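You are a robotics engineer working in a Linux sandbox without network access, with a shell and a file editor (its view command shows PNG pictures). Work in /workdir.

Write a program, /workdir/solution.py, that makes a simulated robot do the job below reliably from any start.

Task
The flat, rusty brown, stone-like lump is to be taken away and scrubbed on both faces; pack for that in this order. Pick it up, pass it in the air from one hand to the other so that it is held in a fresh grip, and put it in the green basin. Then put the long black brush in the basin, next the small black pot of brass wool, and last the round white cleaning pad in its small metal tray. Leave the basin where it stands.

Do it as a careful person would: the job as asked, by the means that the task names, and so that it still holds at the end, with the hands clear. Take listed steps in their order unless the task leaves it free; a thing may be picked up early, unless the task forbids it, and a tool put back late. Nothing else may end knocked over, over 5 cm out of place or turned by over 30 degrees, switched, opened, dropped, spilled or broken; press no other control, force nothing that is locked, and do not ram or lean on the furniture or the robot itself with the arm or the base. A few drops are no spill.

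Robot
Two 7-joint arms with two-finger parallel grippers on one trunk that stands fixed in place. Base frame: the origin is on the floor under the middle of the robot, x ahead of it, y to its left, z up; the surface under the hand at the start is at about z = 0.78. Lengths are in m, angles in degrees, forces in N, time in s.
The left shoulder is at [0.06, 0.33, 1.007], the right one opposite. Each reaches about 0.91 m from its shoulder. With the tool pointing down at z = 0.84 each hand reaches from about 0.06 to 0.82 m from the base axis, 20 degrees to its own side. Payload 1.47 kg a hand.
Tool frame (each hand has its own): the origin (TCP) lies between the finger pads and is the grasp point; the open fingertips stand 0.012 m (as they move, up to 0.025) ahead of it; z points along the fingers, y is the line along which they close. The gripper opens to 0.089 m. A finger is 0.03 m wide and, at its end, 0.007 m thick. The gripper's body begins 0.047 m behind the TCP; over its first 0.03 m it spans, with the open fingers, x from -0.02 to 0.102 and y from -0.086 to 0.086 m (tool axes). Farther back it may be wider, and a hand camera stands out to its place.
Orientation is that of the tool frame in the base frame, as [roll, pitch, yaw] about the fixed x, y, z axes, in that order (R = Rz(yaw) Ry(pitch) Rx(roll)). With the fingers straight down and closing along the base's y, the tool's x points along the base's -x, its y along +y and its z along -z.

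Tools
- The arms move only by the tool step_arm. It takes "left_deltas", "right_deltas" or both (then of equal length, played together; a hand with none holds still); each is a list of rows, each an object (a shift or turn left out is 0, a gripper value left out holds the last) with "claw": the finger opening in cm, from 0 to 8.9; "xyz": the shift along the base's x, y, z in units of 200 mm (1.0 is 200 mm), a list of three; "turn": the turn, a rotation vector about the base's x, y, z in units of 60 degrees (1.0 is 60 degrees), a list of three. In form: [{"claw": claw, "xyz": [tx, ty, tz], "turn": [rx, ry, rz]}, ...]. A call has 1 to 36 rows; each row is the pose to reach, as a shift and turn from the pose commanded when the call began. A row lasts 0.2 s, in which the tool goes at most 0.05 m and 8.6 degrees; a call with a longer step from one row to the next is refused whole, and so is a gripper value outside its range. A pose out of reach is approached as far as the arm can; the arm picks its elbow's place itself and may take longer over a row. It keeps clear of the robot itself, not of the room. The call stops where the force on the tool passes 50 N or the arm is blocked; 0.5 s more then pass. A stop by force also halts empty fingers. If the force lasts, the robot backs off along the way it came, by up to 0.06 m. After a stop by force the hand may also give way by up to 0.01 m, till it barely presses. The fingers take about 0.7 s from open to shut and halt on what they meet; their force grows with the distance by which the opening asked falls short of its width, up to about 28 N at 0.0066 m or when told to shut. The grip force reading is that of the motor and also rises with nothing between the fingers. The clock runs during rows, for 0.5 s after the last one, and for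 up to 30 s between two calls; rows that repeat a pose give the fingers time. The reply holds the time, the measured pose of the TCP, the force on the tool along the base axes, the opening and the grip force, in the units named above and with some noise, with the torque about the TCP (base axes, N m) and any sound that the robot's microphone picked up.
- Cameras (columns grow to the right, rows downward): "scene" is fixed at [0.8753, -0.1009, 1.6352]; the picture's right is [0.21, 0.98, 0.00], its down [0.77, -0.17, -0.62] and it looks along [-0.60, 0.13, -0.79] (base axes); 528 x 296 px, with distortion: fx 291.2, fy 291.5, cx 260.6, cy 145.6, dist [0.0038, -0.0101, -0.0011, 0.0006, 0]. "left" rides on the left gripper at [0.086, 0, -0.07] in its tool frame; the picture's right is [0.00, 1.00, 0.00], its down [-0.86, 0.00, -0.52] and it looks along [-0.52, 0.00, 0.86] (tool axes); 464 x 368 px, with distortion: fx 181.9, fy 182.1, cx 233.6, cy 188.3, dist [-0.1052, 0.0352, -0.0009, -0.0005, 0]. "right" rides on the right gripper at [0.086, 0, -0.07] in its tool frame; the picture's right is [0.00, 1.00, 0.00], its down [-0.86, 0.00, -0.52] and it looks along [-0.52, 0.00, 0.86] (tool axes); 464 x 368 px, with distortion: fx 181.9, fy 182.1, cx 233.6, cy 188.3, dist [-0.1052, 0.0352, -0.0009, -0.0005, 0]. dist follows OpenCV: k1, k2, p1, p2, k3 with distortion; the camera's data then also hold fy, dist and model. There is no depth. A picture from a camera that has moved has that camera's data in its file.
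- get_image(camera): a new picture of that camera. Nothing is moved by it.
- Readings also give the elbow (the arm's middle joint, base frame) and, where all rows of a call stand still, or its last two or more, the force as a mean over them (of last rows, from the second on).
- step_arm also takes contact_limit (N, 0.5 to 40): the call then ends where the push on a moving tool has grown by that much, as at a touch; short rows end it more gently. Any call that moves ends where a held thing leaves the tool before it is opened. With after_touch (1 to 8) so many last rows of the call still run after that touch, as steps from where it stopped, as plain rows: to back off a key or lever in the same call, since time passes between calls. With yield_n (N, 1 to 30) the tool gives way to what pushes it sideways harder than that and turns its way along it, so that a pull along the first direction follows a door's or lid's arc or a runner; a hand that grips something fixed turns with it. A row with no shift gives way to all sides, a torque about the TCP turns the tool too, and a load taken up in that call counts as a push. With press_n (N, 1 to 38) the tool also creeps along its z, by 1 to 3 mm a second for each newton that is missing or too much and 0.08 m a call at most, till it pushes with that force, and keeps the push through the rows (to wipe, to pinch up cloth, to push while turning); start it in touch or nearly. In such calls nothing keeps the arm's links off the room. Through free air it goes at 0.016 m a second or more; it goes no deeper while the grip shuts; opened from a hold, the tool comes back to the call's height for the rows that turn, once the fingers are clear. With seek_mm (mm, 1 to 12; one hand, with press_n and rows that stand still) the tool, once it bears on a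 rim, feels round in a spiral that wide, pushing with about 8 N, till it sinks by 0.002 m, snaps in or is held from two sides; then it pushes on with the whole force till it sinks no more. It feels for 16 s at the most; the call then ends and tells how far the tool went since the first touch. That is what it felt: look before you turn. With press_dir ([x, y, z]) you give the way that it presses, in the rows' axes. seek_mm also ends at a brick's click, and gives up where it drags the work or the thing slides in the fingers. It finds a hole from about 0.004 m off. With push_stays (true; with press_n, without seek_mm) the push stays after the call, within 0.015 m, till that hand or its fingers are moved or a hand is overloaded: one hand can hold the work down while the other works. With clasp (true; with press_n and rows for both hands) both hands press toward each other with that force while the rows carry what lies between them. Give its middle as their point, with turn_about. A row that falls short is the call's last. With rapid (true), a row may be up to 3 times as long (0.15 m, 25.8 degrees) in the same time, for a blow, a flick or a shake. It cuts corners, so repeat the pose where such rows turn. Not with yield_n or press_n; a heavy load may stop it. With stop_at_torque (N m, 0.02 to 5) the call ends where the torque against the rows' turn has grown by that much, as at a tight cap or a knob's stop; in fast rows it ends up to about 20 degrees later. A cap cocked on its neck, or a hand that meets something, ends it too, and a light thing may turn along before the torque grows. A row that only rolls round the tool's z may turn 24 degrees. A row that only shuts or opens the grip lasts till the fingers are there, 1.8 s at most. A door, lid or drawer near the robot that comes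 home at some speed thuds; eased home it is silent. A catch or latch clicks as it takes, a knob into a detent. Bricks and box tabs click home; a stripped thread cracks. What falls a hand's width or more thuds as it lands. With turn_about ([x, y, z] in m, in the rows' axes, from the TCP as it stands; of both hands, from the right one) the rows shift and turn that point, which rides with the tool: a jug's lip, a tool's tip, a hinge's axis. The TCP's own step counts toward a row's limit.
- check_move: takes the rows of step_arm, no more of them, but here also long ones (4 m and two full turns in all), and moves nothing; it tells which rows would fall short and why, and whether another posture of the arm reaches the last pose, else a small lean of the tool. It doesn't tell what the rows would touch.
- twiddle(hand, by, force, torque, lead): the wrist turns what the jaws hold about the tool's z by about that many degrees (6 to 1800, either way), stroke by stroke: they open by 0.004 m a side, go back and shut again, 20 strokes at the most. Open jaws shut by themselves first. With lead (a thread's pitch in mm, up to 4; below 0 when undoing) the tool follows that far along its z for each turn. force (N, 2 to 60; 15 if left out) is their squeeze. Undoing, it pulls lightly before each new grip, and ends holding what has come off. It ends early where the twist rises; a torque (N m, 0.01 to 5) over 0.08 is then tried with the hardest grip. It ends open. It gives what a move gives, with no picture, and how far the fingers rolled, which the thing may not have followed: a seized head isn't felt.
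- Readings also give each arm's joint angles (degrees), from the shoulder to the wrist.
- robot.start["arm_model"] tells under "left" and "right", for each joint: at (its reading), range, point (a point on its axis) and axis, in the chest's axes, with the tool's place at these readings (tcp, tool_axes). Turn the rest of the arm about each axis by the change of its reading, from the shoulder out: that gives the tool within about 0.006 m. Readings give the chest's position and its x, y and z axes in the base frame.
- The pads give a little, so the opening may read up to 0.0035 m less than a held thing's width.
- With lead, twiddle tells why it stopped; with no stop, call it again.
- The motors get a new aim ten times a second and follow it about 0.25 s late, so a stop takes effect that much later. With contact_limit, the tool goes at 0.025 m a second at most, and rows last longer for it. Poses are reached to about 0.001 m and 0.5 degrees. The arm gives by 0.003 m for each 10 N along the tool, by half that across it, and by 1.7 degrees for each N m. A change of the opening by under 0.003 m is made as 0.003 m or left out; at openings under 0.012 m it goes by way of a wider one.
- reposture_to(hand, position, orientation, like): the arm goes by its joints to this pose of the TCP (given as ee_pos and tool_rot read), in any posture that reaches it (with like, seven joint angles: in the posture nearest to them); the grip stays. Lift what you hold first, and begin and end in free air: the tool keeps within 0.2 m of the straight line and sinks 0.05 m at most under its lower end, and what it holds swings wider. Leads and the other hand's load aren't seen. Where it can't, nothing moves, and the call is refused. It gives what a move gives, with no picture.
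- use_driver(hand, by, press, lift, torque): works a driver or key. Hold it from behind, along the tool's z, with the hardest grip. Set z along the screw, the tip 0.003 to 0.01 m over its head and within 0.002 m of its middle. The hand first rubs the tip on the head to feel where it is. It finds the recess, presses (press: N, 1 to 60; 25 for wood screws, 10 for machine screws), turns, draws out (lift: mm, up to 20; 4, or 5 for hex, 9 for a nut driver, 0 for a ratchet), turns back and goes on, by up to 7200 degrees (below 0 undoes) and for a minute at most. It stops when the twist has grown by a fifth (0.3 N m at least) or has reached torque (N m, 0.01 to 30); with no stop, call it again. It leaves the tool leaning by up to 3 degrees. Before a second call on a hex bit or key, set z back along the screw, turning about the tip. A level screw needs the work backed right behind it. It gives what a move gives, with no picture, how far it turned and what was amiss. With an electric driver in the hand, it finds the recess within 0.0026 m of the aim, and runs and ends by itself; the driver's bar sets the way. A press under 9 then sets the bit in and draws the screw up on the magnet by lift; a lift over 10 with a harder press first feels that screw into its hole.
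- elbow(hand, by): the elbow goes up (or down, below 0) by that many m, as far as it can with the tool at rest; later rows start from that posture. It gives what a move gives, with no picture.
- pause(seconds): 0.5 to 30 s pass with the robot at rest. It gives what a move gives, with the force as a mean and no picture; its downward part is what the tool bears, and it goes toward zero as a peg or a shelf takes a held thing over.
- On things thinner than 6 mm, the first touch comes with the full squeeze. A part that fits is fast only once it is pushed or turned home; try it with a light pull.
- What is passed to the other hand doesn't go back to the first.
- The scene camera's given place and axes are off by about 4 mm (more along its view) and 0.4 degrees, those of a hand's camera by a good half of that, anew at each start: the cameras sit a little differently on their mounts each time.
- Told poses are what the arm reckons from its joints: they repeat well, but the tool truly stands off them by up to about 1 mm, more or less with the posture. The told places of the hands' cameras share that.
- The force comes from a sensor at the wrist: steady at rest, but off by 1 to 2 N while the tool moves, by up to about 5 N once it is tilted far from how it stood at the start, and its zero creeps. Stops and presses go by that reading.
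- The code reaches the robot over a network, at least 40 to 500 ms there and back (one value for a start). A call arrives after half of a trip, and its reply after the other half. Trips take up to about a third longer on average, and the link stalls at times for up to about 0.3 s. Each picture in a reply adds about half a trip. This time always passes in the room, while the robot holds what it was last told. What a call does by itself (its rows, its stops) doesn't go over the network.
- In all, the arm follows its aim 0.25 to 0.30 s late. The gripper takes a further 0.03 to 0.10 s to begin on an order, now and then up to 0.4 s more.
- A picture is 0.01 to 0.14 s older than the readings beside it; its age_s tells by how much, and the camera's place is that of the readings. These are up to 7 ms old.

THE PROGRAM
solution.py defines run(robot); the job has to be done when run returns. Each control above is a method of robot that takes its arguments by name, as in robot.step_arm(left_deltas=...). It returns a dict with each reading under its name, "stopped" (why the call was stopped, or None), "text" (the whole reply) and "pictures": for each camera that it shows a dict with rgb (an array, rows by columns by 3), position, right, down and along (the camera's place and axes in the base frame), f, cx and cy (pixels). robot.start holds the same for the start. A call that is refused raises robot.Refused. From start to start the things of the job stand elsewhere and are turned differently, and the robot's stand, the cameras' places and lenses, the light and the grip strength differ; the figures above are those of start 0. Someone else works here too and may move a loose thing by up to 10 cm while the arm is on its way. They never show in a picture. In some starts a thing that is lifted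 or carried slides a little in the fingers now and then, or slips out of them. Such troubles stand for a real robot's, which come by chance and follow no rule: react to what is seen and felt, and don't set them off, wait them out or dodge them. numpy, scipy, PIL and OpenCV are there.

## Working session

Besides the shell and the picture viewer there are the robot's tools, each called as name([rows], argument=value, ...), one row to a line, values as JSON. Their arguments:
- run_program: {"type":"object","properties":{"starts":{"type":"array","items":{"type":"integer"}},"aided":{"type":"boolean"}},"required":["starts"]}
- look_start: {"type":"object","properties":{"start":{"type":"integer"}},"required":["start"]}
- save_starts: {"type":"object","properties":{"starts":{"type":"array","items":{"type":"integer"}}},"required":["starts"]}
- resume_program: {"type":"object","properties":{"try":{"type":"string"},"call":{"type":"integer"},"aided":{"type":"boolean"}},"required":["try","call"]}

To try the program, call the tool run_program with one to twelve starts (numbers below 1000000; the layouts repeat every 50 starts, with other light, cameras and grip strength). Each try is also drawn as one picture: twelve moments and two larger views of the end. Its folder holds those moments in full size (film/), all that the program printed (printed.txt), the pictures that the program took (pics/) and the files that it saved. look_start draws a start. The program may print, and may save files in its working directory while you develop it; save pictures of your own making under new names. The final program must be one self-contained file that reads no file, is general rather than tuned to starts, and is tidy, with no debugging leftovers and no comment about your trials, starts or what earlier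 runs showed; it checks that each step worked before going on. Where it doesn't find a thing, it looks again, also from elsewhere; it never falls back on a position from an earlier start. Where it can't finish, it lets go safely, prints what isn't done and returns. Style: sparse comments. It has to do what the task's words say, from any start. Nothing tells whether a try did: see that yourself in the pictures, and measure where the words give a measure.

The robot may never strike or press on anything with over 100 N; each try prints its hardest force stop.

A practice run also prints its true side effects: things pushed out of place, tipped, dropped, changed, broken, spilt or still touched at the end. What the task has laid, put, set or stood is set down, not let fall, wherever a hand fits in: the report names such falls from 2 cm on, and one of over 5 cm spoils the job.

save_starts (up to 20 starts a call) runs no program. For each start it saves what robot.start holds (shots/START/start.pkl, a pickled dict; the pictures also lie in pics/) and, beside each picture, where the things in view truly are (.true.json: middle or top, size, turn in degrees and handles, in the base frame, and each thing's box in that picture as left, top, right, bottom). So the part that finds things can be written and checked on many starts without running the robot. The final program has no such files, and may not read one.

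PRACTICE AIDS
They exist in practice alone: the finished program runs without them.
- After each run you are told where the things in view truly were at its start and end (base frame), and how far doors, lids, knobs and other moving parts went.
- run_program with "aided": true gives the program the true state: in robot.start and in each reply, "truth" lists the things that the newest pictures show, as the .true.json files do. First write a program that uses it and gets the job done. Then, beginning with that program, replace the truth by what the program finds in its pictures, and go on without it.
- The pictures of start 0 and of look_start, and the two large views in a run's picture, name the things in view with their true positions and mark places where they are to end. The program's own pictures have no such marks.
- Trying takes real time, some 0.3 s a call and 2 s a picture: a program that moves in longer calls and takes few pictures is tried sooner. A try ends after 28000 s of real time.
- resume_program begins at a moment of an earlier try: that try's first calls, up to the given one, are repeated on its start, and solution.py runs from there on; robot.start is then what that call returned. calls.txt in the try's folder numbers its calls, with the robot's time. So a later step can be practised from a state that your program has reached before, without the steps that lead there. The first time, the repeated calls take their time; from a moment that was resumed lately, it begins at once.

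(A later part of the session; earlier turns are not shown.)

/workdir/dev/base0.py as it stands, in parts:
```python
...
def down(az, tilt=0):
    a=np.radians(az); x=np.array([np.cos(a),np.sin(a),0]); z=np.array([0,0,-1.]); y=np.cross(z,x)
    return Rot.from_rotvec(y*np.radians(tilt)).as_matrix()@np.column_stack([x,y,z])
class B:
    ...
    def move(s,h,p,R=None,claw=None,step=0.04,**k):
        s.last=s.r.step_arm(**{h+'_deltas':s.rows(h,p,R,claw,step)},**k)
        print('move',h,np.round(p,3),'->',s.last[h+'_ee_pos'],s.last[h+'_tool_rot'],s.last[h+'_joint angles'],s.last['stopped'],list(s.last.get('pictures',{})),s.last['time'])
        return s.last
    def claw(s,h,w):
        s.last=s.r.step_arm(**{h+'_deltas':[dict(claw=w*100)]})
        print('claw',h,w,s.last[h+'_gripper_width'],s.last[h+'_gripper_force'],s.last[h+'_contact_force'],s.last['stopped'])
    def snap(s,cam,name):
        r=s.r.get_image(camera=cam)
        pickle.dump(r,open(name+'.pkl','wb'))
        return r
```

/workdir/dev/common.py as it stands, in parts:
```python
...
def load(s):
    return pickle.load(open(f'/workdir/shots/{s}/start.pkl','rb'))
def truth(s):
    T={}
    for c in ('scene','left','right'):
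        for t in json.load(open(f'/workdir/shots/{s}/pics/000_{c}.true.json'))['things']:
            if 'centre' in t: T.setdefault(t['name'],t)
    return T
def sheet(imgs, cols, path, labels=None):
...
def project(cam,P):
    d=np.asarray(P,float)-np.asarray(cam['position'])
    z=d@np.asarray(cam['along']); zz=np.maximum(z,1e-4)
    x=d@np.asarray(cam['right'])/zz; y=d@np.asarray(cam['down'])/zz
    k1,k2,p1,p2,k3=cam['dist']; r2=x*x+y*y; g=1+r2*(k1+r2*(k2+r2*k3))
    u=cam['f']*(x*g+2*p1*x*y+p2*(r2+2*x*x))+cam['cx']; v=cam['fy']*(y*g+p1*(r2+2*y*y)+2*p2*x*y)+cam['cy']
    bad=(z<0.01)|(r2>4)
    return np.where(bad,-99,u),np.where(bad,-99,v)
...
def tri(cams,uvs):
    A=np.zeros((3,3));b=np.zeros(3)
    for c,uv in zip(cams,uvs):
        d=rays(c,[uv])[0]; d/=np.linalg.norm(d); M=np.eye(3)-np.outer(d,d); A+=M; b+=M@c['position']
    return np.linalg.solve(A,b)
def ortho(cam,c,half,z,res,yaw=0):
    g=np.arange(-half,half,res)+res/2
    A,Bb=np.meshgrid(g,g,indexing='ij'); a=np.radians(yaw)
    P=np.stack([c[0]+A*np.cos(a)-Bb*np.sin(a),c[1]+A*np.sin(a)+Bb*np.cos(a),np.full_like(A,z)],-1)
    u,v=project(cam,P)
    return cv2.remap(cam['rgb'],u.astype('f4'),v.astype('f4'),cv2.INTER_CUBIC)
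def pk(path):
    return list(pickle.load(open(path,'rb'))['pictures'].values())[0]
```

View /workdir/view/a.png

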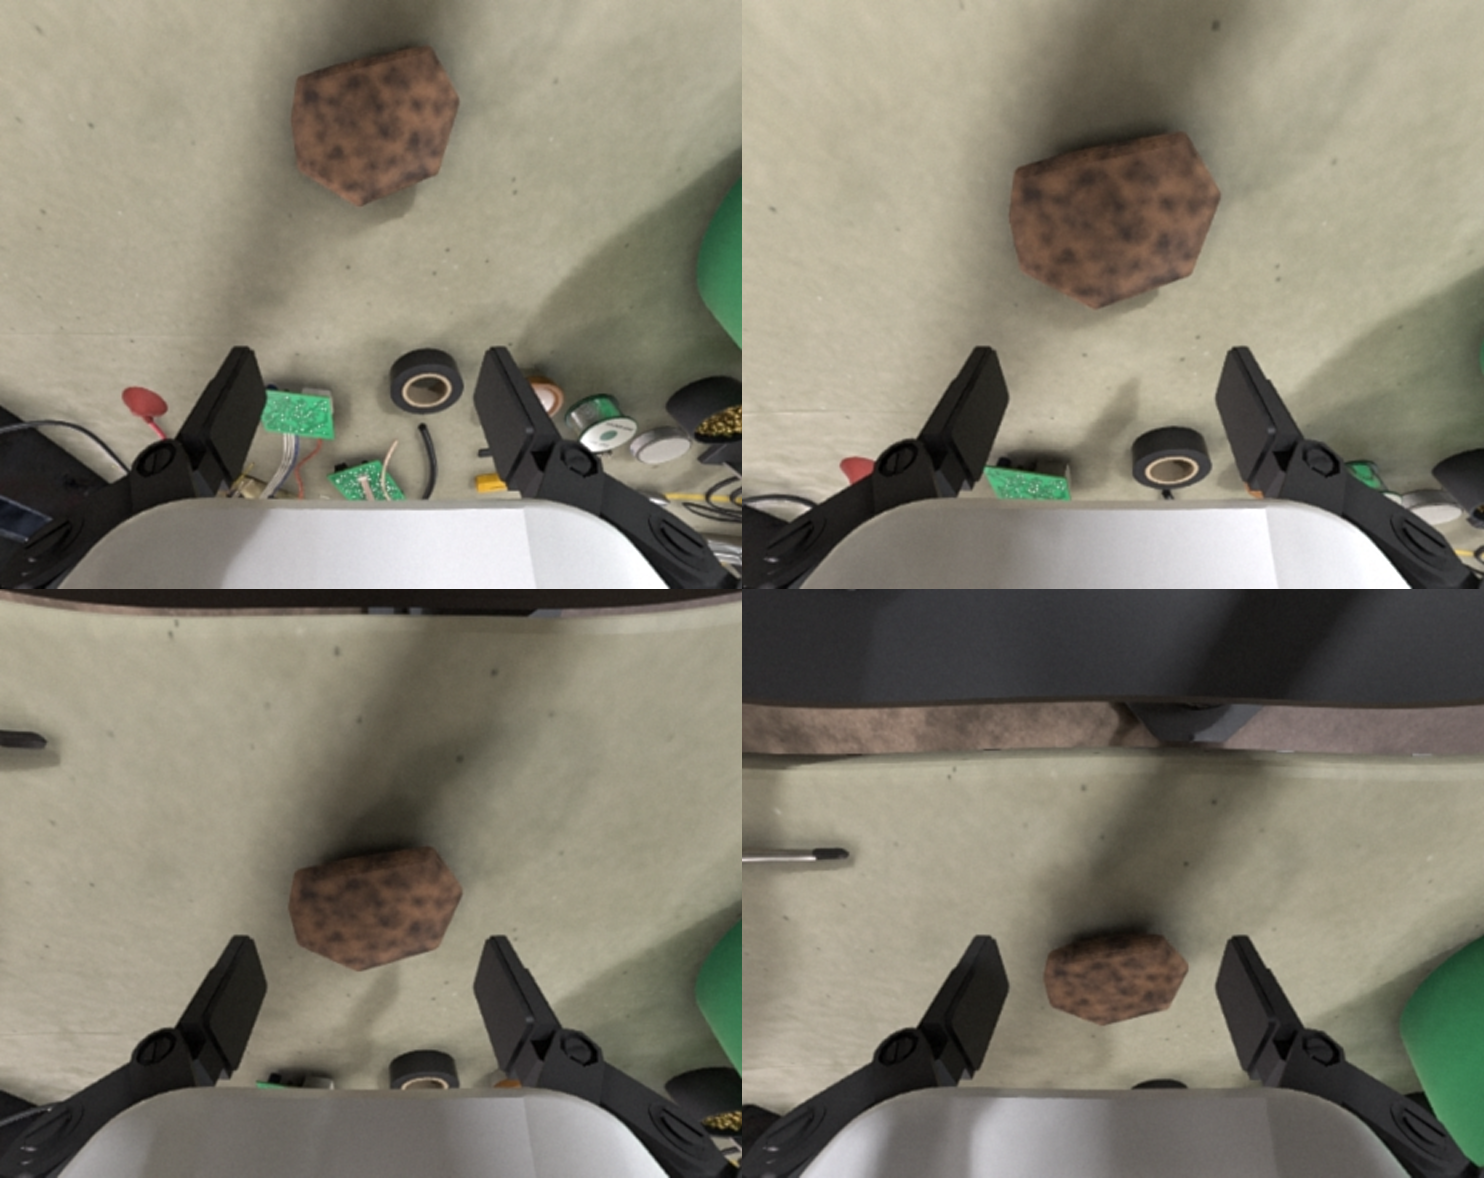

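```bash
cd /workdir/dev; python3 -c "
from common import *
D='../runs/004_start0/'
ims=[]
for n in ['lump0','lump1','lump2','lump3']:
    im=ortho(pk(D+n+'.pkl'),[0.31,-0.211],0.06,0.798,0.0004,-61)
    im=np.clip(im*1.5,0,255).astype('u1')
    im[::25,::4]=255; im[::4,::25]=255
    ims.append(im)
for s in [1,2,3,4]:
    t=truth(s)['rusty scrap iron lump']; ims.append(ortho(load(s)['pictures']['right'],t['centre'],0.06,0.798,0.0004,t['yaw']))
sheet(ims,4,'../view/a.png')
c=[pk(D+n+'.pkl') for n in ['row0','row1','row2']]
print('wire tip',tri(c,[(355/1.6,203/1.6),((1222-742)/1.6,232/1.6),(283/1.6,(853-589)/1.6)]))
print('brush butt',tri(c,[(172/1.6,224/1.6),((951-742)/1.6,252/1.6),(108/1.6,(866-589)/1.6)]))
print('brush head',tri(c,[(369/1.6,210/1.6),((1228-742)/1.6,241/1.6),(306/1.6,(860-589)/1.6)]))
"
```

```text
wire tip [0.6032596  0.04842696 0.80427582]
brush butt [ 0.62044559 -0.08947665  0.7832158 ]
brush head [0.61218387 0.0575002  0.79145545]
```

View /workdir/view/a.png

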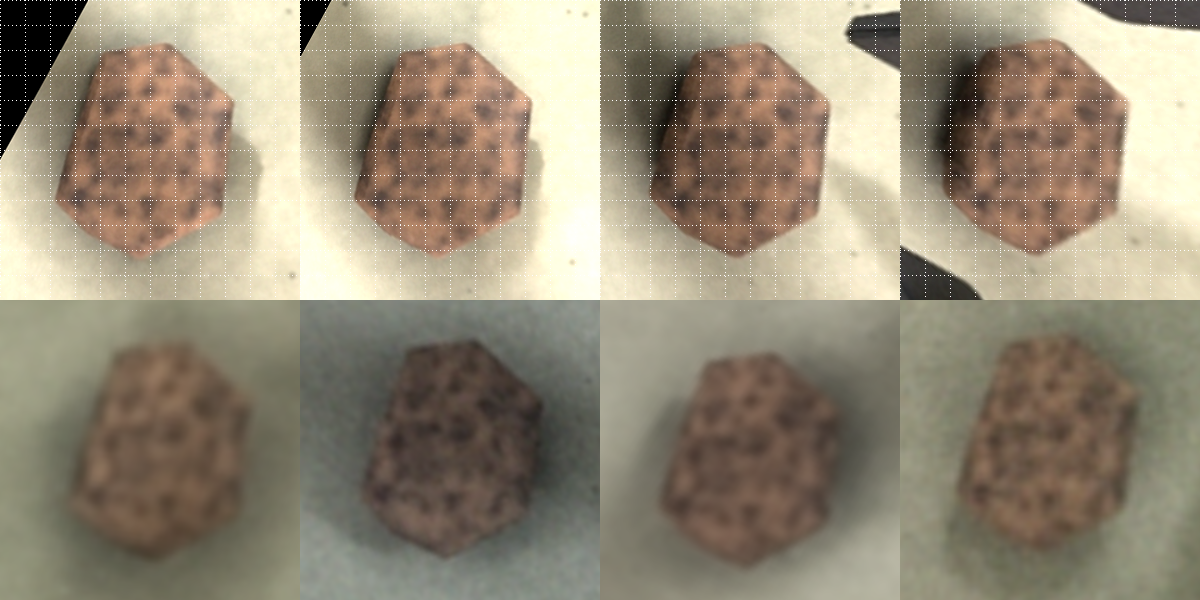

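```bash
cd /workdir/dev; cat > kin.py <<'E'
import numpy as np
from scipy.spatial.transform import Rotation as Rot
def turn(axis, deg):
    a=np.radians(deg); x,y,z=axis
    K=np.array([[0,-z,y],[z,0,-x],[-y,x,0]])
    return np.eye(3)+np.sin(a)*K+(1-np.cos(a))*K@K
class Arm:
    def __init__(s,start,h):
        m=start['arm_model'][h]; C=np.array(start['chest axes']).T; o=np.array(start['chest position'])
        s.at=np.array(m['at']); s.lo,s.hi=np.array(m['range']).T
        s.pt=np.array(m['point'])@C.T+o; ax=np.array(m['axis'])@C.T; s.ax=ax/np.linalg.norm(ax,axis=1)[:,None]
        s.tcp=C@m['tcp']+o; s.R=Rot.from_matrix(C@np.array(m['tool_axes']).T).as_matrix()
    def fk(s,q):
        R=np.eye(3); t=np.zeros(3); P=[];A=[]
        for p,a,d in zip(s.pt,s.ax,q-s.at):
            P.append(R@p+t); A.append(R@a); M=turn(a,d); t=t+R@(p-M@p); R=R@M
        return R@s.tcp+t,R@s.R,np.array(P),np.array(A)
    def ik(s,p,R,q,bias=None,it=60):
        q=np.array(q,float)
        for i in range(it):
            p0,R0,P,A=s.fk(q)
            e=np.r_[p-p0,0.3*Rot.from_matrix(R@R0.T).as_rotvec()]
            J=np.vstack([np.cross(A,p0-P).T,0.3*A.T])
            Ji=J.T@np.linalg.inv(J@J.T+2e-4*np.eye(6))
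            dq=np.degrees(Ji@e)
            if bias is not None and i<it-15: dq+=(np.eye(7)-Ji@J)@(bias-q)*0.3
            dq*=min(1,20/max(1e-9,np.abs(dq).max()))
            q=np.clip(q+dq,s.lo+3,s.hi-3)
        return q,np.linalg.norm(e)
E
python3 -c "
from common import *; from kin import *; from base0 import down
np.set_printoptions(precision=3,suppress=True,linewidth=150)
d=load(0); L=Arm(d,'left'); Rr=Arm(d,'right')
print(L.fk(np.array([175.4, -78.8, -90.8, 59.8, -79.8, 94.6, -124.5]))[:2])
for a in (L,Rr): print(a.fk(np.array([0,0,0,90,0,90,0.]))[:3])
for p,R in [([0.35,0.13,0.8],down(180)),([0.35,0.13,0.8],down(0)),([0.54,0.13,0.8],down(0)),([0.65,0.13,0.8],down(0)),([0.70,0.12,0.795],down(0)),([0.832,0.157,0.8],down(0,-30)),([0.832,0.157,0.8],down(0,30)),([0.908,0.136,0.805],down(-13,55)),([0.908,0.136,0.805],down(-13,-55))]:
    print(p,R[:,2],*L.ik(np.array(p),R,[20,20,0,100,0,80,0],np.array([20,20,0,100,0,80,0])))
"

```

```text
(array([ 0.65, -0.  ,  0.86]), array([[-1.   ,  0.001,  0.002],
       [ 0.001,  1.   , -0.006],
       [-0.002, -0.006, -1.   ]]))
(array([0.531, 0.33 , 1.131]), array([[ 1.,  0.,  0.],
       [ 0., -1.,  0.],
       [ 0., -0., -1.]]), array([[0.06 , 0.33 , 1.007],
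       [0.06 , 0.33 , 1.007],
       [0.06 , 0.33 , 1.3  ],
       [0.112, 0.33 , 1.3  ],
       [0.455, 0.33 , 1.378],
       [0.455, 0.33 , 1.378],
       [0.531, 0.33 , 1.281]]))
(array([ 0.531, -0.33 ,  1.131]), array([[ 1.,  0., -0.],
       [ 0., -1., -0.],
       [-0.,  0., -1.]]), array([[ 0.06 , -0.33 ,  1.007],
       [ 0.06 , -0.33 ,  1.007],
       [ 0.06 , -0.33 ,  1.3  ],
       [ 0.113, -0.33 ,  1.3  ],
       [ 0.455, -0.33 ,  1.378],
       [ 0.455, -0.33 ,  1.378],
       [ 0.531, -0.33 ,  1.281]]))
[0.35, 0.13, 0.8] [ 0.  0. -1.] [  33.246   -3.245    1.404  152.742    0.17    30.508 -145.522] 3.5973478461688374e-16
[0.35, 0.13, 0.8] [ 0.  0. -1.] [ 26.163  -3.278   8.608 152.739   0.979  30.512  33.89 ] 4.1755769990813083e-16
[0.54, 0.13, 0.8] [ 0.  0. -1.] [ 25.536  22.96   -3.008 116.477   1.81   40.611  21.368] 4.200087274626951e-16
[0.65, 0.13, 0.8] [ 0.  0. -1.] [21.859 40.378 -3.961 87.674  3.257 52.065 16.812] 5.675362410329236e-16
[0.7, 0.12, 0.795] [ 0.  0. -1.] [20.409 51.87  -3.515 68.349  3.199 59.877 16.606] 3.1593007920321057e-16
[0.832, 0.157, 0.8] [-0.5    0.    -0.866] [ 10.     77.961   4.654  20.      0.75  100.984  12.426] 0.16648203338983644
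[0.832, 0.157, 0.8] [ 0.5    0.    -0.866] [19.914 60.157 -9.959 65.082  0.371 26.25  16.831] 1.7122694426287534e-16
[0.908, 0.136, 0.805] [ 0.798 -0.184 -0.574] [12.93  78.708  0.098 45.541  0.629  0.757 -0.754] 3.042238238226071e-16
[0.908, 0.136, 0.805] [-0.798  0.184 -0.574] [ 13.098  78.859  -0.39   20.      0.133 116.162  -0.601] 0.32447190582849256
```

```bash
cd /workdir; cat dev/base0.py dev/kin.py > solution.py; cat >> solution.py <<'E'
def rpy(R): return [float(v) for v in Rot.from_matrix(R).as_euler('xyz',degrees=True)]
def frame(z,x):
    z=np.array(z,float); z/=np.linalg.norm(z); x=np.array(x,float); x-=z*(x@z); x/=np.linalg.norm(x); return np.column_stack([x,np.cross(z,x),z])
def run(robot):
    b=B(robot); arms={h:Arm(robot.start,h) for h in ('left','right')}
    def rep(h,p,R,seed=[20,20,0,100,0,80,0]):
        q,e=arms[h].ik(np.array(p,float),R,seed,np.array(seed,float))
        try:
            b.last=robot.reposture_to(hand=h,position=[float(v) for v in p],orientation=rpy(R),like=[float(v) for v in q])
            print('rep',h,np.round(q),round(e,4),'->',b.last[h+'_ee_pos'],b.last[h+'_joint angles'],b.last['stopped'],b.last['time'])
        except robot.Refused as ex: print('refused',np.round(q),e,ex)
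    rep('right',[0.35,-0.30,1.1],down(0))
    rep('left',[0.45,0.15,1.05],down(0))
    b.snap('scene','s0')
    R=frame([0,1,0.6],[0,0,1])
    rep('right',[0.45,-0.06,1.10],R,[-20,20,0,100,90,-80,0]); b.snap('right','g0')
    b.claw('left',0.055); b.snap('right','g1')
    b.claw('left',0.012); b.snap('right','g2')
    b.move('left',[0.45,0.15,1.05],down(90)); b.snap('right','g3')
    b.claw('left',0.055); b.snap('right','g4')
    b.claw('left',0.089); b.snap('right','g5')
    b.snap('scene','s1')
    rep('right',[0.35,-0.30,1.1],down(0))
    b.move('left',[0.55,0.13,1.0],down(0))
    b.move('left',[0.65,0.13,0.9],down(0))
    b.move('left',[0.70,0.0,0.9],down(0,10))
    b.move('left',[0.83,0.13,0.9],down(-13,35))
    b.move('left',[0.90,0.136,0.88],down(-13,55)); b.snap('left','far'); b.snap('scene','s2')
    b.move('left',[0.908,0.136,0.812],down(-13,55)); b.snap('scene','s3')
    b.move('left',[0.90,0.136,0.88],down(-13,55))
    b.move('left',[0.65,0.13,1.0],down(0))
    b.move('left',[0.34,0.13,1.0],down(0))
    b.move('left',[0.34,0.13,0.9],down(90))
    b.move('left',[0.34,0.13,0.9],down(0))
    b.move('left',[0.34,0.13,0.9],down(-90))
    b.move('left',[0.34,0.13,1.05],down(0))
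    c=np.array([0.31,-0.211,0.792])
    R=down(-61+138.6-90)
    b.move('right',c+[0,0,0.06],R)
    b.move('right',c+[0,0,0.006],R,contact_limit=5); b.snap('right','l0')
    b.claw('right',0); print(robot.pause(seconds=1)['text'][-700:]); b.snap('right','l1')
    b.move('right',c+[0,0,0.1],R); print(robot.pause(seconds=1)['text'][-700:]); b.snap('right','l2')
E
```

```text
(no output)
```

run_program(starts=[0])

```text
start 0: the program ran to its end; ended at 82 s after 42 calls; force stops 0; side effects: iron lump is still touched; picture: runs/005_start0/film.png
truly, at the start (base frame, m): rusty scrap iron lump middle [0.31, -0.211, 0.792], turned -61.0 degrees; basin top [0.34, 0.13, 0.784], turned 90.0 degrees; flux brush middle [0.62, -0.015, 0.789], turned 94.0 degrees; brass wool tip cleaner middle [0.54, 0.13, 0.795], turned 90.0 degrees; alcohol pad middle [0.616, 0.123, 0.787], turned 86.0 degrees; basin middle [0.34, 0.13, 0.833], turned 90.0 degrees; soldering iron middle [0.573, 0.23, 0.825], turned -180.0 degrees; soldering station middle [0.544, 0.38, 0.83], turned 90.0 degrees; insulating tape middle [0.5, -0.165, 0.789], turned 90.0 degrees; lid middle [0.52, -0.07, 0.798], turned 90.0 degrees; soldering iron stand middle [0.58, 0.23, 0.807], turned 90.0 degrees; rosin tin middle [0.52, -0.07, 0.79], turned 90.0 degrees; soldering station switch middle [0.611, 0.344, 0.814], turned to -12.0 degrees (shut -12.0, open 12.0); tube neck board middle [0.535, -0.281, 0.789], turned 90.0 degrees; solder reel middle [0.566, 0.028, 0.794], turned 70.0 degrees; temperature dial middle [0.618, 0.398, 0.813], turned to 0.0 degrees (shut 0.0, open 270.0)
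truly, at the end (base frame, m): rusty scrap iron lump middle [0.311, -0.209, 0.886], turned -60.0 degrees; basin top [0.34, 0.13, 0.784], turned 90.0 degrees; flux brush middle [0.62, -0.015, 0.789], turned 94.0 degrees; brass wool tip cleaner middle [0.54, 0.13, 0.795], turned 90.0 degrees; alcohol pad middle [0.616, 0.123, 0.787], turned 86.0 degrees; insulating tape middle [0.5, -0.165, 0.789], turned 90.0 degrees; basin middle [0.34, 0.13, 0.833], turned 90.0 degrees; tube neck board middle [0.535, -0.281, 0.789], turned 90.0 degrees; lid middle [0.52, -0.07, 0.798], turned 90.0 degrees; cross screwdriver middle [0.23, -0.45, 0.795], turned 90.0 degrees; anode cap middle [0.545, -0.445, 0.787], turned 90.0 degrees; solder reel middle [0.566, 0.028, 0.794], turned 70.0 degrees; soldering iron middle [0.573, 0.23, 0.825], turned -180.0 degrees; soldering iron stand middle [0.58, 0.23, 0.807], turned 90.0 degrees; soldering station middle [0.544, 0.38, 0.83], turned 90.0 degrees; thick cable offcut middle [0.678, -0.142, 0.784]
truly, parts that move: soldering station switch turns from -12 (shut) to 12 (open) degrees: -12 at the start, -12 to -12 on the way, -12 at the end; temperature dial turns from 0 (shut) to 270 (open) degrees: 0 at the start, 0 to 0 on the way, 0 at the end
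 [0.3391, 0.1301, 1.0002] [179.9, -0.1, 0.1] [19.7, -26.8, 13.5, 136.3, 6.5, 69.9, 29.7] None [] 51.0
move left [0.34 0.13 0.9 ] -> [0.3406, 0.1305, 0.9006] [-179.7, 0.3, 90.1] [3.1, -22.4, 31.3, 147.5, 14.9, 53.0, 113.4] None [] 54.4
move left [0.34 0.13 0.9 ] -> [0.3401, 0.1293, 0.8999] [-180.0, 0.0, -0.4] [17.9, -20.1, 17.4, 147.9, 7.6, 51.6, 29.1] None [] 57.9
move left [0.34 0.13 0.9 ] -> [0.3401, 0.13, 0.9001] [-179.9, 0.0, -89.8] [31.3, -19.4, 4.2, 148.1, 1.7, 51.2, -55.6] None [] 61.4
move left [0.34 0.13 1.05] -> [0.3399, 0.1306, 1.0499] [179.6, -0.2, -0.1] [14.9, -28.0, 16.2, 128.7, 8.0, 78.2, 27.6] None [] 64.8
move right [ 0.31  -0.211  0.852] -> [0.3099, -0.2118, 0.8517] [179.8, 0.0, -12.4] [13.4, -29.1, 13.3, 164.0, 8.9, 44.9, 31.1] None [] 67.2
move right [ 0.31  -0.211  0.798] -> [0.3099, -0.2109, 0.7981] [179.9, -0.1, -12.3] [12.8, -18.0, 14.9, 167.3, 8.9, 30.4, 31.7] None [] 70.6
claw right 0 0.0808 28.2 [1.0, -3.1, 0.1] None

left_contact_force: [0.1, 0.2, -0.1]
left_mean force: [0.05, 0.06, -0.08]
left_torque: [-0.01, 0.01, 0.01]
left_gripper_width: 0.0888
left_gripper_force: 0.1
left_joint angles: [14.9, -28.0, 16.2, 128.7, 7.9, 78.2, 27.4]
left_elbow: [-0.0338, 0.34, 1.289]
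right_ee_pos: [0.3099, -0.2107, 0.7983]
right_tool_rot: [180.0, 0.0, -12.4]
right_contact_force: [0.7, -1.0, 0.5]
right_mean force: [-0.03, -0.31, 0.46]
right_torque: [0.09, 0.12, -0.01]
right_gripper_width: 0.0808
right_gripper_force: 27.7
right_joint angles: [12.9, -18.0, 14.9, 167.3, 9.0, 30.5, 31.7]
right_elbow: [0.016, -0.326, 1.3011]
chest position: [0.0, 0.0001, 1.0071]
chest axes: [[1.0, 0.0, 0.0], [0.0, 1.0, 0.0], [0.0, 0.0, 1.0]]
move right [ 0.31  -0.211  0.892] -> [0.3108, -0.2098, 0.8924] [179.9, 0.0, -12.4] [13.4, -34.5, 12.5, 160.0, 8.6, 54.2, 31.1] None [] 78.6
t_force: [0.1, 0.2, 0.0]
left_mean force: [0.06, 0.21, 0.03]
left_torque: [-0.02, 0.01, 0.0]
left_gripper_width: 0.0888
left_gripper_force: 0.1
left_joint angles: [14.9, -28.0, 16.2, 128.7, 7.9, 78.2, 27.4]
left_elbow: [-0.0338, 0.34, 1.289]
right_ee_pos: [0.3109, -0.2098, 0.8925]
right_tool_rot: [180.0, 0.0, -12.4]
right_contact_force: [0.0, -0.1, -8.8]
right_mean force: [-0.01, -0.17, -8.79]
right_torque: [0.02, 0.0, 0.0]
right_gripper_width: 0.0808
right_gripper_force: 27.2
right_joint angles: [13.4, -34.6, 12.5, 160.0, 8.6, 54.2, 31.1]
right_elbow: [-0.0631, -0.348, 1.2768]
chest position: [0.0001, 0.0, 1.0071]
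chest axes: [[1.0, 0.0, -0.0001], [0.0, 1.0, 0.0001], [0.0001, -0.0001, 1.0]]
```

```bash
cd /workdir; head -20 runs/005_start0/printed.txt | cut -c1-260; cd dev; cat > grip.py <<'E'
from common import *; from base0 import down
D='../runs/005_start0/'
ims=[]
for n,az,pl in [('g0',0,'xz'),('g2',0,'xz'),('g3',90,'yz'),('g4',90,'yz'),('g5',90,'yz')]:
    cam=pk(D+n+'.pkl'); R=down(az)
    g=np.arange(-0.125,0.125,0.0005); zz=np.arange(-0.2,0.05,0.0005)
    Z,A=np.meshgrid(zz,g,indexing='ij')
    P=np.array([0.45,0.15,1.05])+Z[...,None]*R[:,2]+A[...,None]*R[:,0 if pl=='xz' else 1]
    u,v=project(cam,P); im=cv2.remap(cam['rgb'],u.astype('f4'),v.astype('f4'),cv2.INTER_CUBIC)
    im=(255*(im/255)**0.7).astype('u1')
    im[::40,::4]=(255,255,0); im[::4,10::40]=(255,255,0); im[400,:]=(255,0,0); im[:,250]=(255,0,0)
    ims.append(im)
ims.append(pk(D+'s3.pkl')['rgb'][:,28:])
sheet(ims,3,'../view/a.png')
E
python3 grip.py
```

```text
rep right [ 11. -36.  -3. 127.  -2.  89.   8.] 0.0 -> [0.3496, -0.2998, 1.1003] [9.9, -35.8, -2.7, 126.7, -1.5, 89.0, 7.7] None 3.9
rep left [ 21. -10.   4. 114.   1.  76.  24.] 0.0 -> [0.45, 0.1502, 1.0501] [22.8, -9.6, 1.8, 113.6, 0.2, 76.2, 24.7] None 8.3
refused [-20.  47.  36. 119. -82. -92.  17.] 0.011677348653119495 it found no way there; nothing moved
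claw left 0.055 0.0548 0.1 [0.2, 0.2, 0.6] None
claw left 0.012 0.012 0.2 [0.1, 0.3, 0.8] None
move left [0.45 0.15 1.05] -> [0.451, 0.15, 1.0501] [-180.0, 0.1, 90.0] [15.5, -9.7, 8.5, 113.6, 1.6, 76.0, 113.4] None [] 18.5
claw left 0.055 0.0548 0.1 [-0.1, -0.1, 0.5] None
claw left 0.089 0.0888 0.0 [-0.1, 0.0, 0.4] None
rep right [ 11. -36.  -3. 127.  -2.  89.   8.] 0.0 -> [0.3497, -0.2998, 1.1003] [9.9, -35.8, -2.7, 126.7, -1.5, 89.0, 7.7] None 26.2
move left [0.55 0.13 1.  ] -> [0.5497, 0.1297, 1.0] [179.9, -0.2, -0.2] [14.8, 10.2, 8.1, 99.1, -1.5, 70.6, 23.1] None [] 29.7
move left [0.65 0.13 0.9 ] -> [0.6498, 0.1297, 0.9007] [179.9, -0.2, 0.3] [14.1, 33.1, 6.2, 82.5, -3.7, 64.4, 21.2] None [] 32.4
move left [0.7 0.  0.9] -> [0.7001, 0.001, 0.8997] [-179.9, -9.8, 0.2] [26.1, 49.8, 4.6, 56.9, -9.3, 65.1, 32.4] None [] 35.0
move left [0.83 0.13 0.9 ] -> [0.83, 0.1285, 0.9004] [-179.8, -35.0, -13.1] [10.1, 49.3, 6.9, 70.1, -12.1, 26.2, 9.1] None [] 37.8
move left [0.9   0.136 0.88 ] -> [0.8998, 0.1362, 0.8817] [179.8, -54.9, -13.1] [9.8, 65.1, 3.9, 57.9, -13.6, 2.2, 9.7] None [] 39.4
move left [0.908 0.136 0.812] -> [0.9091, 0.137, 0.8108] [179.9, -55.0, -13.1] [10.1, 78.2, 3.9, 45.6, -12.9, 1.4, 8.5] None [] 43.1
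move left [0.9   0.136 0.88 ] -> [0.8991, 0.1362, 0.8775] [-179.4, -55.0, -13.2] [11.0, 65.2, 1.8, 58.4, -12.8, 1.4, 10.6] None [] 45.5
move left [0.65 0.13 1.  ] -> [0.6503, 0.1296, 1.0006] [179.7, -0.3, 0.2] [13.8, 30.8, 7.2, 69.8, -3.6, 79.3, 20.9] None [] 48.2
move left [0.34 0.13 1.  ] -> [0.3391, 0.1301, 1.0002] [179.9, -0.1, 0.1] [19.7, -26.8, 13.5, 136.3, 6.5, 69.9, 29.7] None [] 51.0
move left [0.34 0.13 0.9 ] -> [0.3406, 0.1305, 0.9006] [-179.7, 0.3, 90.1] [3.1, -22.4, 31.3, 147.5, 14.9, 53.0, 113.4] None [] 54.4
move left [0.34 0.13 0.9 ] -> [0.3401, 0.1293, 0.8999] [-180.0, 0.0, -0.4] [17.9, -20.1, 17.4, 147.9, 7.6, 51.6, 29.1] None [] 57.9
```

View /workdir/view/a.png

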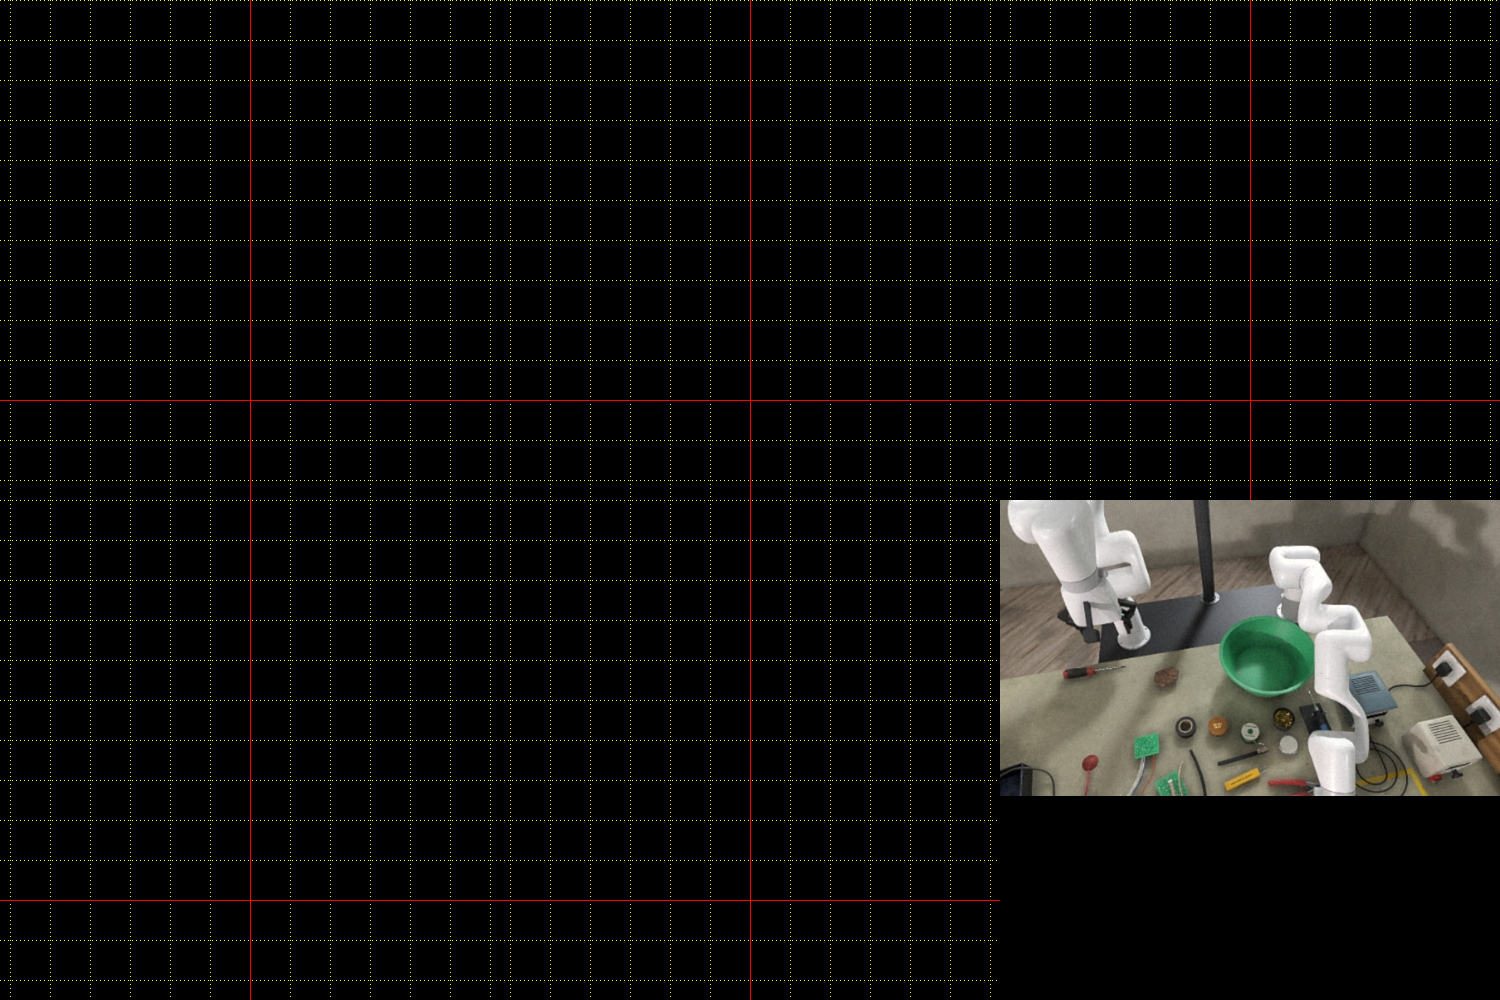

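```bash
cd /workdir; cat >> dev/base0.py <<'E'
def rpy(R): return [float(v) for v in Rot.from_matrix(R).as_euler('xyz',degrees=True)]
def frame(z,x):
    z=np.array(z,float); z/=np.linalg.norm(z); x=np.array(x,float); x-=z*(x@z); x/=np.linalg.norm(x); return np.column_stack([x,np.cross(z,x),z])
E
cat dev/base0.py dev/kin.py > solution.py; cat >> solution.py <<'E'
def run(robot):
    b=B(robot); arms={h:Arm(robot.start,h) for h in ('left','right')}
    def rep(h,p,R,seed=[20,20,0,100,0,80,0]):
        q,e=arms[h].ik(np.array(p,float),R,seed,np.array(seed,float))
        b.last=robot.reposture_to(hand=h,position=[float(v) for v in p],orientation=rpy(R),like=[float(v) for v in q])
    def F():
        r=robot.pause(seconds=0.6); print('   ',[(r[h+'_mean force'],r[h+'_torque'],r[h+'_gripper_width'],r[h+'_gripper_force']) for h in ('left','right')])
    rep('right',[0.40,-0.30,1.1],down(0))
    rep('left',[0.53,0.10,1.05],down(0))
    b.move('right',[0.45,-0.10,1.10],frame([0,1,0],[1,0,0])); b.snap('right','g0')
    b.claw('left',0.012); b.snap('right','g2')
    b.move('left',[0.53,0.10,1.05],down(-90)); b.snap('right','g3')
    b.claw('left',0.055); b.snap('right','g4')
    b.claw('left',0.089); b.snap('right','g5')
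    b.move('left',[0.45,0.25,1.05],down(0))
    c=np.array([0.31,-0.211,0.792])
    R=down(-61+138.6-90)
    b.move('right',c+[0,0,0.16],R)
    b.move('right',c+[0,0,0.06],R)
    b.move('right',c+[0,0,0.006],R,contact_limit=5)
    b.claw('right',0); F()
    b.move('right',c+[0,0,0.1],R); F()
    H=np.array([0.42,-0.15,1.03])
    R1=frame([0,1,0],[np.cos(0.5),0,np.sin(0.5)])
    b.move('right',H-[0,0.006,0],R1); F(); b.snap('right','h0')
    # closing axis A in the first hand's frame
    A=Rot.from_euler('z',-61+78.2,degrees=True).apply([1,0,0]); A=R1@R.T@A
    x=np.cross(A,[0,-1,0]); x*=np.sign(x[0]); print('x2',x)
    R2=frame([0,-1,0],x)
    b.move('left',H+[0,0.12,0],R2); F(); b.snap('left','h1')
    b.move('left',H+[0,0.06,0],R2); F(); b.snap('left','h2'); b.snap('scene','h3')
    b.move('left',H+[0,0.005,0],R2,contact_limit=5); F(); b.snap('left','h4')
    b.claw('left',0.0); F(); b.snap('left','h5')
    b.claw('right',0.089); F()
    b.move('right',H-[0,0.12,0],R1); F()
    b.move('left',[0.34,0.13,1.0],down(0)); F(); b.snap('left','h6')
    b.move('left',[0.31,0.13,0.83],down(0)); F()
    b.move('left',[0.31,0.13,0.79],down(0),contact_limit=5); F(); print(b.last['text'][:300])
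    b.claw('left',0.075); F()
    b.move('left',[0.31,0.13,1.0],down(0)); F(); b.snap('left','h7')
E
```

```text
(no output)
```

run_program(starts=[0])

```text
start 0: the program ran to its end; ended at 99 s after 52 calls; force stops 0; side effects: rosin tin was pushed out of place; tape was pushed out of place; picture: runs/006_start0/film.png
truly, at the start (base frame, m): rusty scrap iron lump middle [0.31, -0.211, 0.792], turned -61.0 degrees; basin top [0.34, 0.13, 0.784], turned 90.0 degrees; flux brush middle [0.62, -0.015, 0.789], turned 94.0 degrees; brass wool tip cleaner middle [0.54, 0.13, 0.795], turned 90.0 degrees; alcohol pad middle [0.616, 0.123, 0.787], turned 86.0 degrees; basin middle [0.34, 0.13, 0.833], turned 90.0 degrees; soldering iron middle [0.573, 0.23, 0.825], turned -180.0 degrees; soldering station middle [0.544, 0.38, 0.83], turned 90.0 degrees; insulating tape middle [0.5, -0.165, 0.789], turned 90.0 degrees; lid middle [0.52, -0.07, 0.798], turned 90.0 degrees; soldering iron stand middle [0.58, 0.23, 0.807], turned 90.0 degrees; rosin tin middle [0.52, -0.07, 0.79], turned 90.0 degrees; soldering station switch middle [0.611, 0.344, 0.814], turned to -12.0 degrees (shut -12.0, open 12.0); tube neck board middle [0.535, -0.281, 0.789], turned 90.0 degrees; solder reel middle [0.566, 0.028, 0.794], turned 70.0 degrees; temperature dial middle [0.618, 0.398, 0.813], turned to 0.0 degrees (shut 0.0, open 270.0)
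truly, at the end (base frame, m): rusty scrap iron lump middle [0.538, -0.125, 0.792], turned 105.0 degrees; basin top [0.338, 0.144, 0.784], turned 90.0 degrees; flux brush middle [0.62, -0.015, 0.789], turned 94.0 degrees; brass wool tip cleaner middle [0.54, 0.13, 0.795], turned 90.0 degrees; alcohol pad middle [0.616, 0.123, 0.787], turned 86.0 degrees; basin middle [0.338, 0.144, 0.833], turned 90.0 degrees; tube neck board middle [0.535, -0.284, 0.789], turned 92.0 degrees; insulating tape middle [0.538, -0.221, 0.789], turned 65.0 degrees; anode cap middle [0.545, -0.445, 0.787], turned 90.0 degrees; solder reel middle [0.566, 0.03, 0.794], turned 70.0 degrees; soldering iron middle [0.573, 0.23, 0.825], turned -180.0 degrees; lid middle [0.549, -0.036, 0.798], turned 129.0 degrees; neck board wire middle [0.699, -0.36, 0.834]; neck board wire middle [0.699, -0.356, 0.831]; neck board wire middle [0.699, -0.363, 0.834]; neck board wire middle [0.699, -0.367, 0.834]
truly, parts that move: soldering station switch turns from -12 (shut) to 12 (open) degrees: -12 at the start, -12 to -12 on the way, -12 at the end; temperature dial turns from 0 (shut) to 270 (open) degrees: 0 at the start, 0 to 0 on the way, 0 at the end
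8] [89.7, 31.7, -0.2] [31.0, 9.1, 5.1, 128.0, 117.7, 66.1, -21.7] None [] 63.1
    [([0.52, -1.14, -1.56], [-0.26, 0.01, -0.07], 0.0888, 0.0), ([0.18, 0.33, -8.99], [0.0, -0.01, 0.02], 0.0808, 27.8)]
claw left 0.0 0.0672 27.9 [2.2, -1.4, 1.7] None
    [([2.36, -1.57, 1.76], [-0.26, 0.02, -0.03], 0.0672, 27.6), ([-1.63, 0.53, -12.18], [-0.02, -0.02, 0.0], 0.0808, 28.2)]
claw right 0.089 0.0888 0.6 [2.3, 1.4, -1.4] None
    [([0.7, -1.32, -4.16], [-0.16, 0.0, -0.09], 0.0672, 27.9), ([0.24, 0.36, -0.16], [0.04, 0.0, 0.02], 0.0888, 0.1)]
move right [ 0.42 -0.27  1.03] -> [0.4191, -0.2701, 1.0287] [-89.9, -28.5, -0.2] [38.0, 16.6, -72.9, 132.2, 72.1, 123.3, -85.9] None [] 76.2
    [([0.43, -1.36, -4.15], [-0.15, 0.0, -0.05], 0.0672, 28.5), ([0.34, 0.35, -0.14], [0.0, 0.0, 0.07], 0.0888, 0.1)]
move left [0.34 0.13 1.  ] -> [0.3682, 0.0326, 1.0132] [149.0, 10.3, 6.2] [23.5, -18.5, 6.2, 134.4, 38.9, 58.7, 19.4] stopped in row 8 (left hand): the held thing left the tool; the commanded pose is now the measured one [] 80.4
    [([0.21, -0.2, -0.4], [0.0, 0.04, -0.02], 0.0, 22.7), ([0.34, 0.32, -0.15], [0.01, 0.01, 0.05], 0.0888, 0.0)]
move left [0.31 0.13 0.83] -> [0.3094, 0.1301, 0.8295] [179.9, -0.1, 0.0] [18.3, -15.9, 21.8, 157.9, 9.7, 37.1, 31.5] None [] 85.3
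    [([0.21, 0.07, 0.36], [-0.01, 0.02, 0.0], 0.0, 22.9), ([0.29, 0.4, -0.2], [0.03, 0.0, 0.03], 0.0888, 0.0)]
move left [0.31 0.13 0.79] -> [0.3108, 0.1294, 0.8084] [179.9, -0.1, 0.0] [17.5, -11.5, 22.6, 158.6, 8.3, 32.0, 32.6] stopped in row 1 (left hand): the force on the tool changed by as much as was asked; the commanded pose now lies on the row's line, as far along as the tool got [] 89.3
    [([0.06, -0.09, 0.76], [0.0, -0.03, 0.01], 0.0, 23.1), ([0.25, 0.4, -0.15], [0.02, 0.0, 0.04], 0.0888, 0.0)]
time: 89.3
left_ee_pos: [0.3108, 0.1294, 0.8084]
left_tool_rot: [179.9, -0.1, 0.0]
left_contact_force: [-0.2, 0.1, 1.3]
left_torque: [0.02, 0.0, 0.01]
left_gripper_width: 0.0
left_gripper_force: 22.8
left_joint angles: [17.5, -11.5, 22.6, 158.6, 8.3, 32.0, 32.6]
left_elbow: [0.044, 0.3139, 1.304]
ri
claw left 0.075 0.0756 0.1 [0.0, -0.1, 0.3] None
    [([0.09, -0.12, 0.26], [0.01, -0.01, 0.0], 0.0756, 0.0), ([0.19, 0.39, -0.18], [0.02, 0.0, 0.03], 0.0888, 0.0)]
move left [0.31 0.13 1.  ] -> [0.3088, 0.1304, 1.0004] [-179.9, -0.1, -0.1] [18.6, -32.5, 16.7, 139.8, 9.2, 71.9, 29.8] None [] 96.4
    [([-0.02, 0.57, 0.23], [-0.07, -0.01, 0.0], 0.0756, 0.1), ([0.14, 0.42, -0.12], [0.03, 0.0, 0.01], 0.0888, 0.1)]
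```

```bash
cd /workdir; head -24 runs/006_start0/printed.txt | cut -c1-230; cd dev; sed -i "s/005_start0/006_start0/; s/\[0.45,0.15,1.05\]/[0.53,0.10,1.05]/; s/,90,'yz'/,-90,'yz'/g; s/^ims.append(pk.*//" grip.py; python3 grip.py; python3 -c "
from common import *
D='../runs/006_start0/'
sheet([pk(D+n+'.pkl')['rgb'] for n in ['h0','h1','h2','h3','h4','h5']],3,'../view/b.png')"
```

```text
move right [ 0.45 -0.1   1.1 ] -> [0.4508, -0.1004, 1.1005] [-89.8, 0.0, -0.1] [29.3, -7.9, -30.8, 136.0, 86.3, 88.5, -39.2] None [] 11.7
claw left 0.012 0.0124 0.0 [0.1, 0.2, 0.4] None
move left [0.53 0.1  1.05] -> [0.5298, 0.0997, 1.05] [-179.9, -0.1, -90.0] [20.9, 8.6, 5.7, 92.9, -0.8, 78.4, -63.3] None [] 18.6
claw left 0.055 0.0552 0.1 [-0.1, 0.0, 0.4] None
claw left 0.089 0.0888 0.1 [-0.1, 0.2, 0.4] None
move left [0.45 0.25 1.05] -> [0.4503, 0.25, 1.0496] [179.6, 0.0, 0.0] [10.9, -15.7, 0.3, 119.6, 0.5, 76.1, 11.1] None [] 27.6
move right [ 0.31  -0.211  0.952] -> [0.3094, -0.2113, 0.9517] [179.8, -0.1, -12.7] [7.3, -40.7, 16.0, 152.9, 11.0, 67.1, 28.0] None [] 31.0
move right [ 0.31  -0.211  0.852] -> [0.3098, -0.2109, 0.8528] [-179.8, 0.3, -12.3] [8.0, -30.0, 19.1, 163.8, 13.7, 45.8, 27.2] None [] 32.6
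move right [ 0.31  -0.211  0.798] -> [0.3098, -0.2112, 0.7973] [-179.7, -0.2, -12.2] [7.1, -18.5, 21.6, 167.5, 13.6, 30.2, 28.1] None [] 35.8
claw right 0 0.0808 27.4 [0.2, -2.3, 1.0] None
    [([0.15, 0.04, 0.51], [-0.01, 0.02, 0.0], 0.0888, 0.0), ([0.34, -1.03, 0.91], [-0.15, -0.05, 0.05], 0.0808, 27.9)]
move right [ 0.31  -0.211  0.892] -> [0.3115, -0.2108, 0.8923] [-179.8, 0.1, -12.3] [8.0, -35.4, 17.5, 160.0, 12.6, 54.7, 27.4] None [] 42.0
    [([0.0, -0.02, 0.29], [0.0, -0.01, 0.0], 0.0888, 0.1), ([-0.05, -0.13, -8.82], [0.01, -0.01, -0.01], 0.0808, 27.7)]
move right [ 0.42  -0.156  1.03 ] -> [0.4208, -0.1561, 1.0301] [-90.0, -28.6, -0.1] [58.4, -7.1, -69.9, 142.6, 77.1, 92.2, -78.3] None [] 47.3
    [([-0.02, -0.04, 0.29], [0.0, -0.02, -0.01], 0.0888, 0.1), ([0.25, 0.33, -9.07], [0.0, -0.01, 0.03], 0.0808, 27.9)]
x2 [ 0.85033284  0.         -0.52624524]
move left [ 0.42 -0.03  1.03] -> [0.4195, -0.0289, 1.0295] [90.3, 31.6, -0.1] [23.0, -0.3, -3.3, 139.8, 104.9, 77.3, -19.6] None [] 53.0
    [([0.45, -1.33, -1.27], [-0.21, 0.03, -0.06], 0.0888, 0.1), ([0.33, 0.34, -9.04], [0.0, -0.01, 0.04], 0.0808, 27.9)]
move left [ 0.42 -0.09  1.03] -> [0.42, -0.0915, 1.0308] [89.7, 32.2, -0.3] [27.5, 4.3, 1.6, 134.2, 112.5, 71.5, -20.2] None [] 56.8
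    [([0.34, -1.32, -1.28], [-0.2, 0.0, -0.04], 0.0888, 0.1), ([0.2, 0.27, -9.04], [-0.02, -0.01, 0.04], 0.0808, 27.8)]
move left [ 0.42  -0.145  1.03 ] -> [0.4198, -0.1449, 1.0298] [89.7, 31.7, -0.2] [31.0, 9.1, 5.1, 128.0, 117.7, 66.1, -21.7] None [] 63.1
    [([0.52, -1.14, -1.56], [-0.26, 0.01, -0.07], 0.0888, 0.0), ([0.18, 0.33, -8.99], [0.0, -0.01, 0.02], 0.0808, 27.8)]
claw left 0.0 0.0672 27.9 [2.2, -1.4, 1.7] None
    [([2.36, -1.57, 1.76], [-0.26, 0.02, -0.03], 0.0672, 27.6), ([-1.63, 0.53, -12.18], [-0.02, -0.02, 0.0], 0.0808, 28.2)]
```

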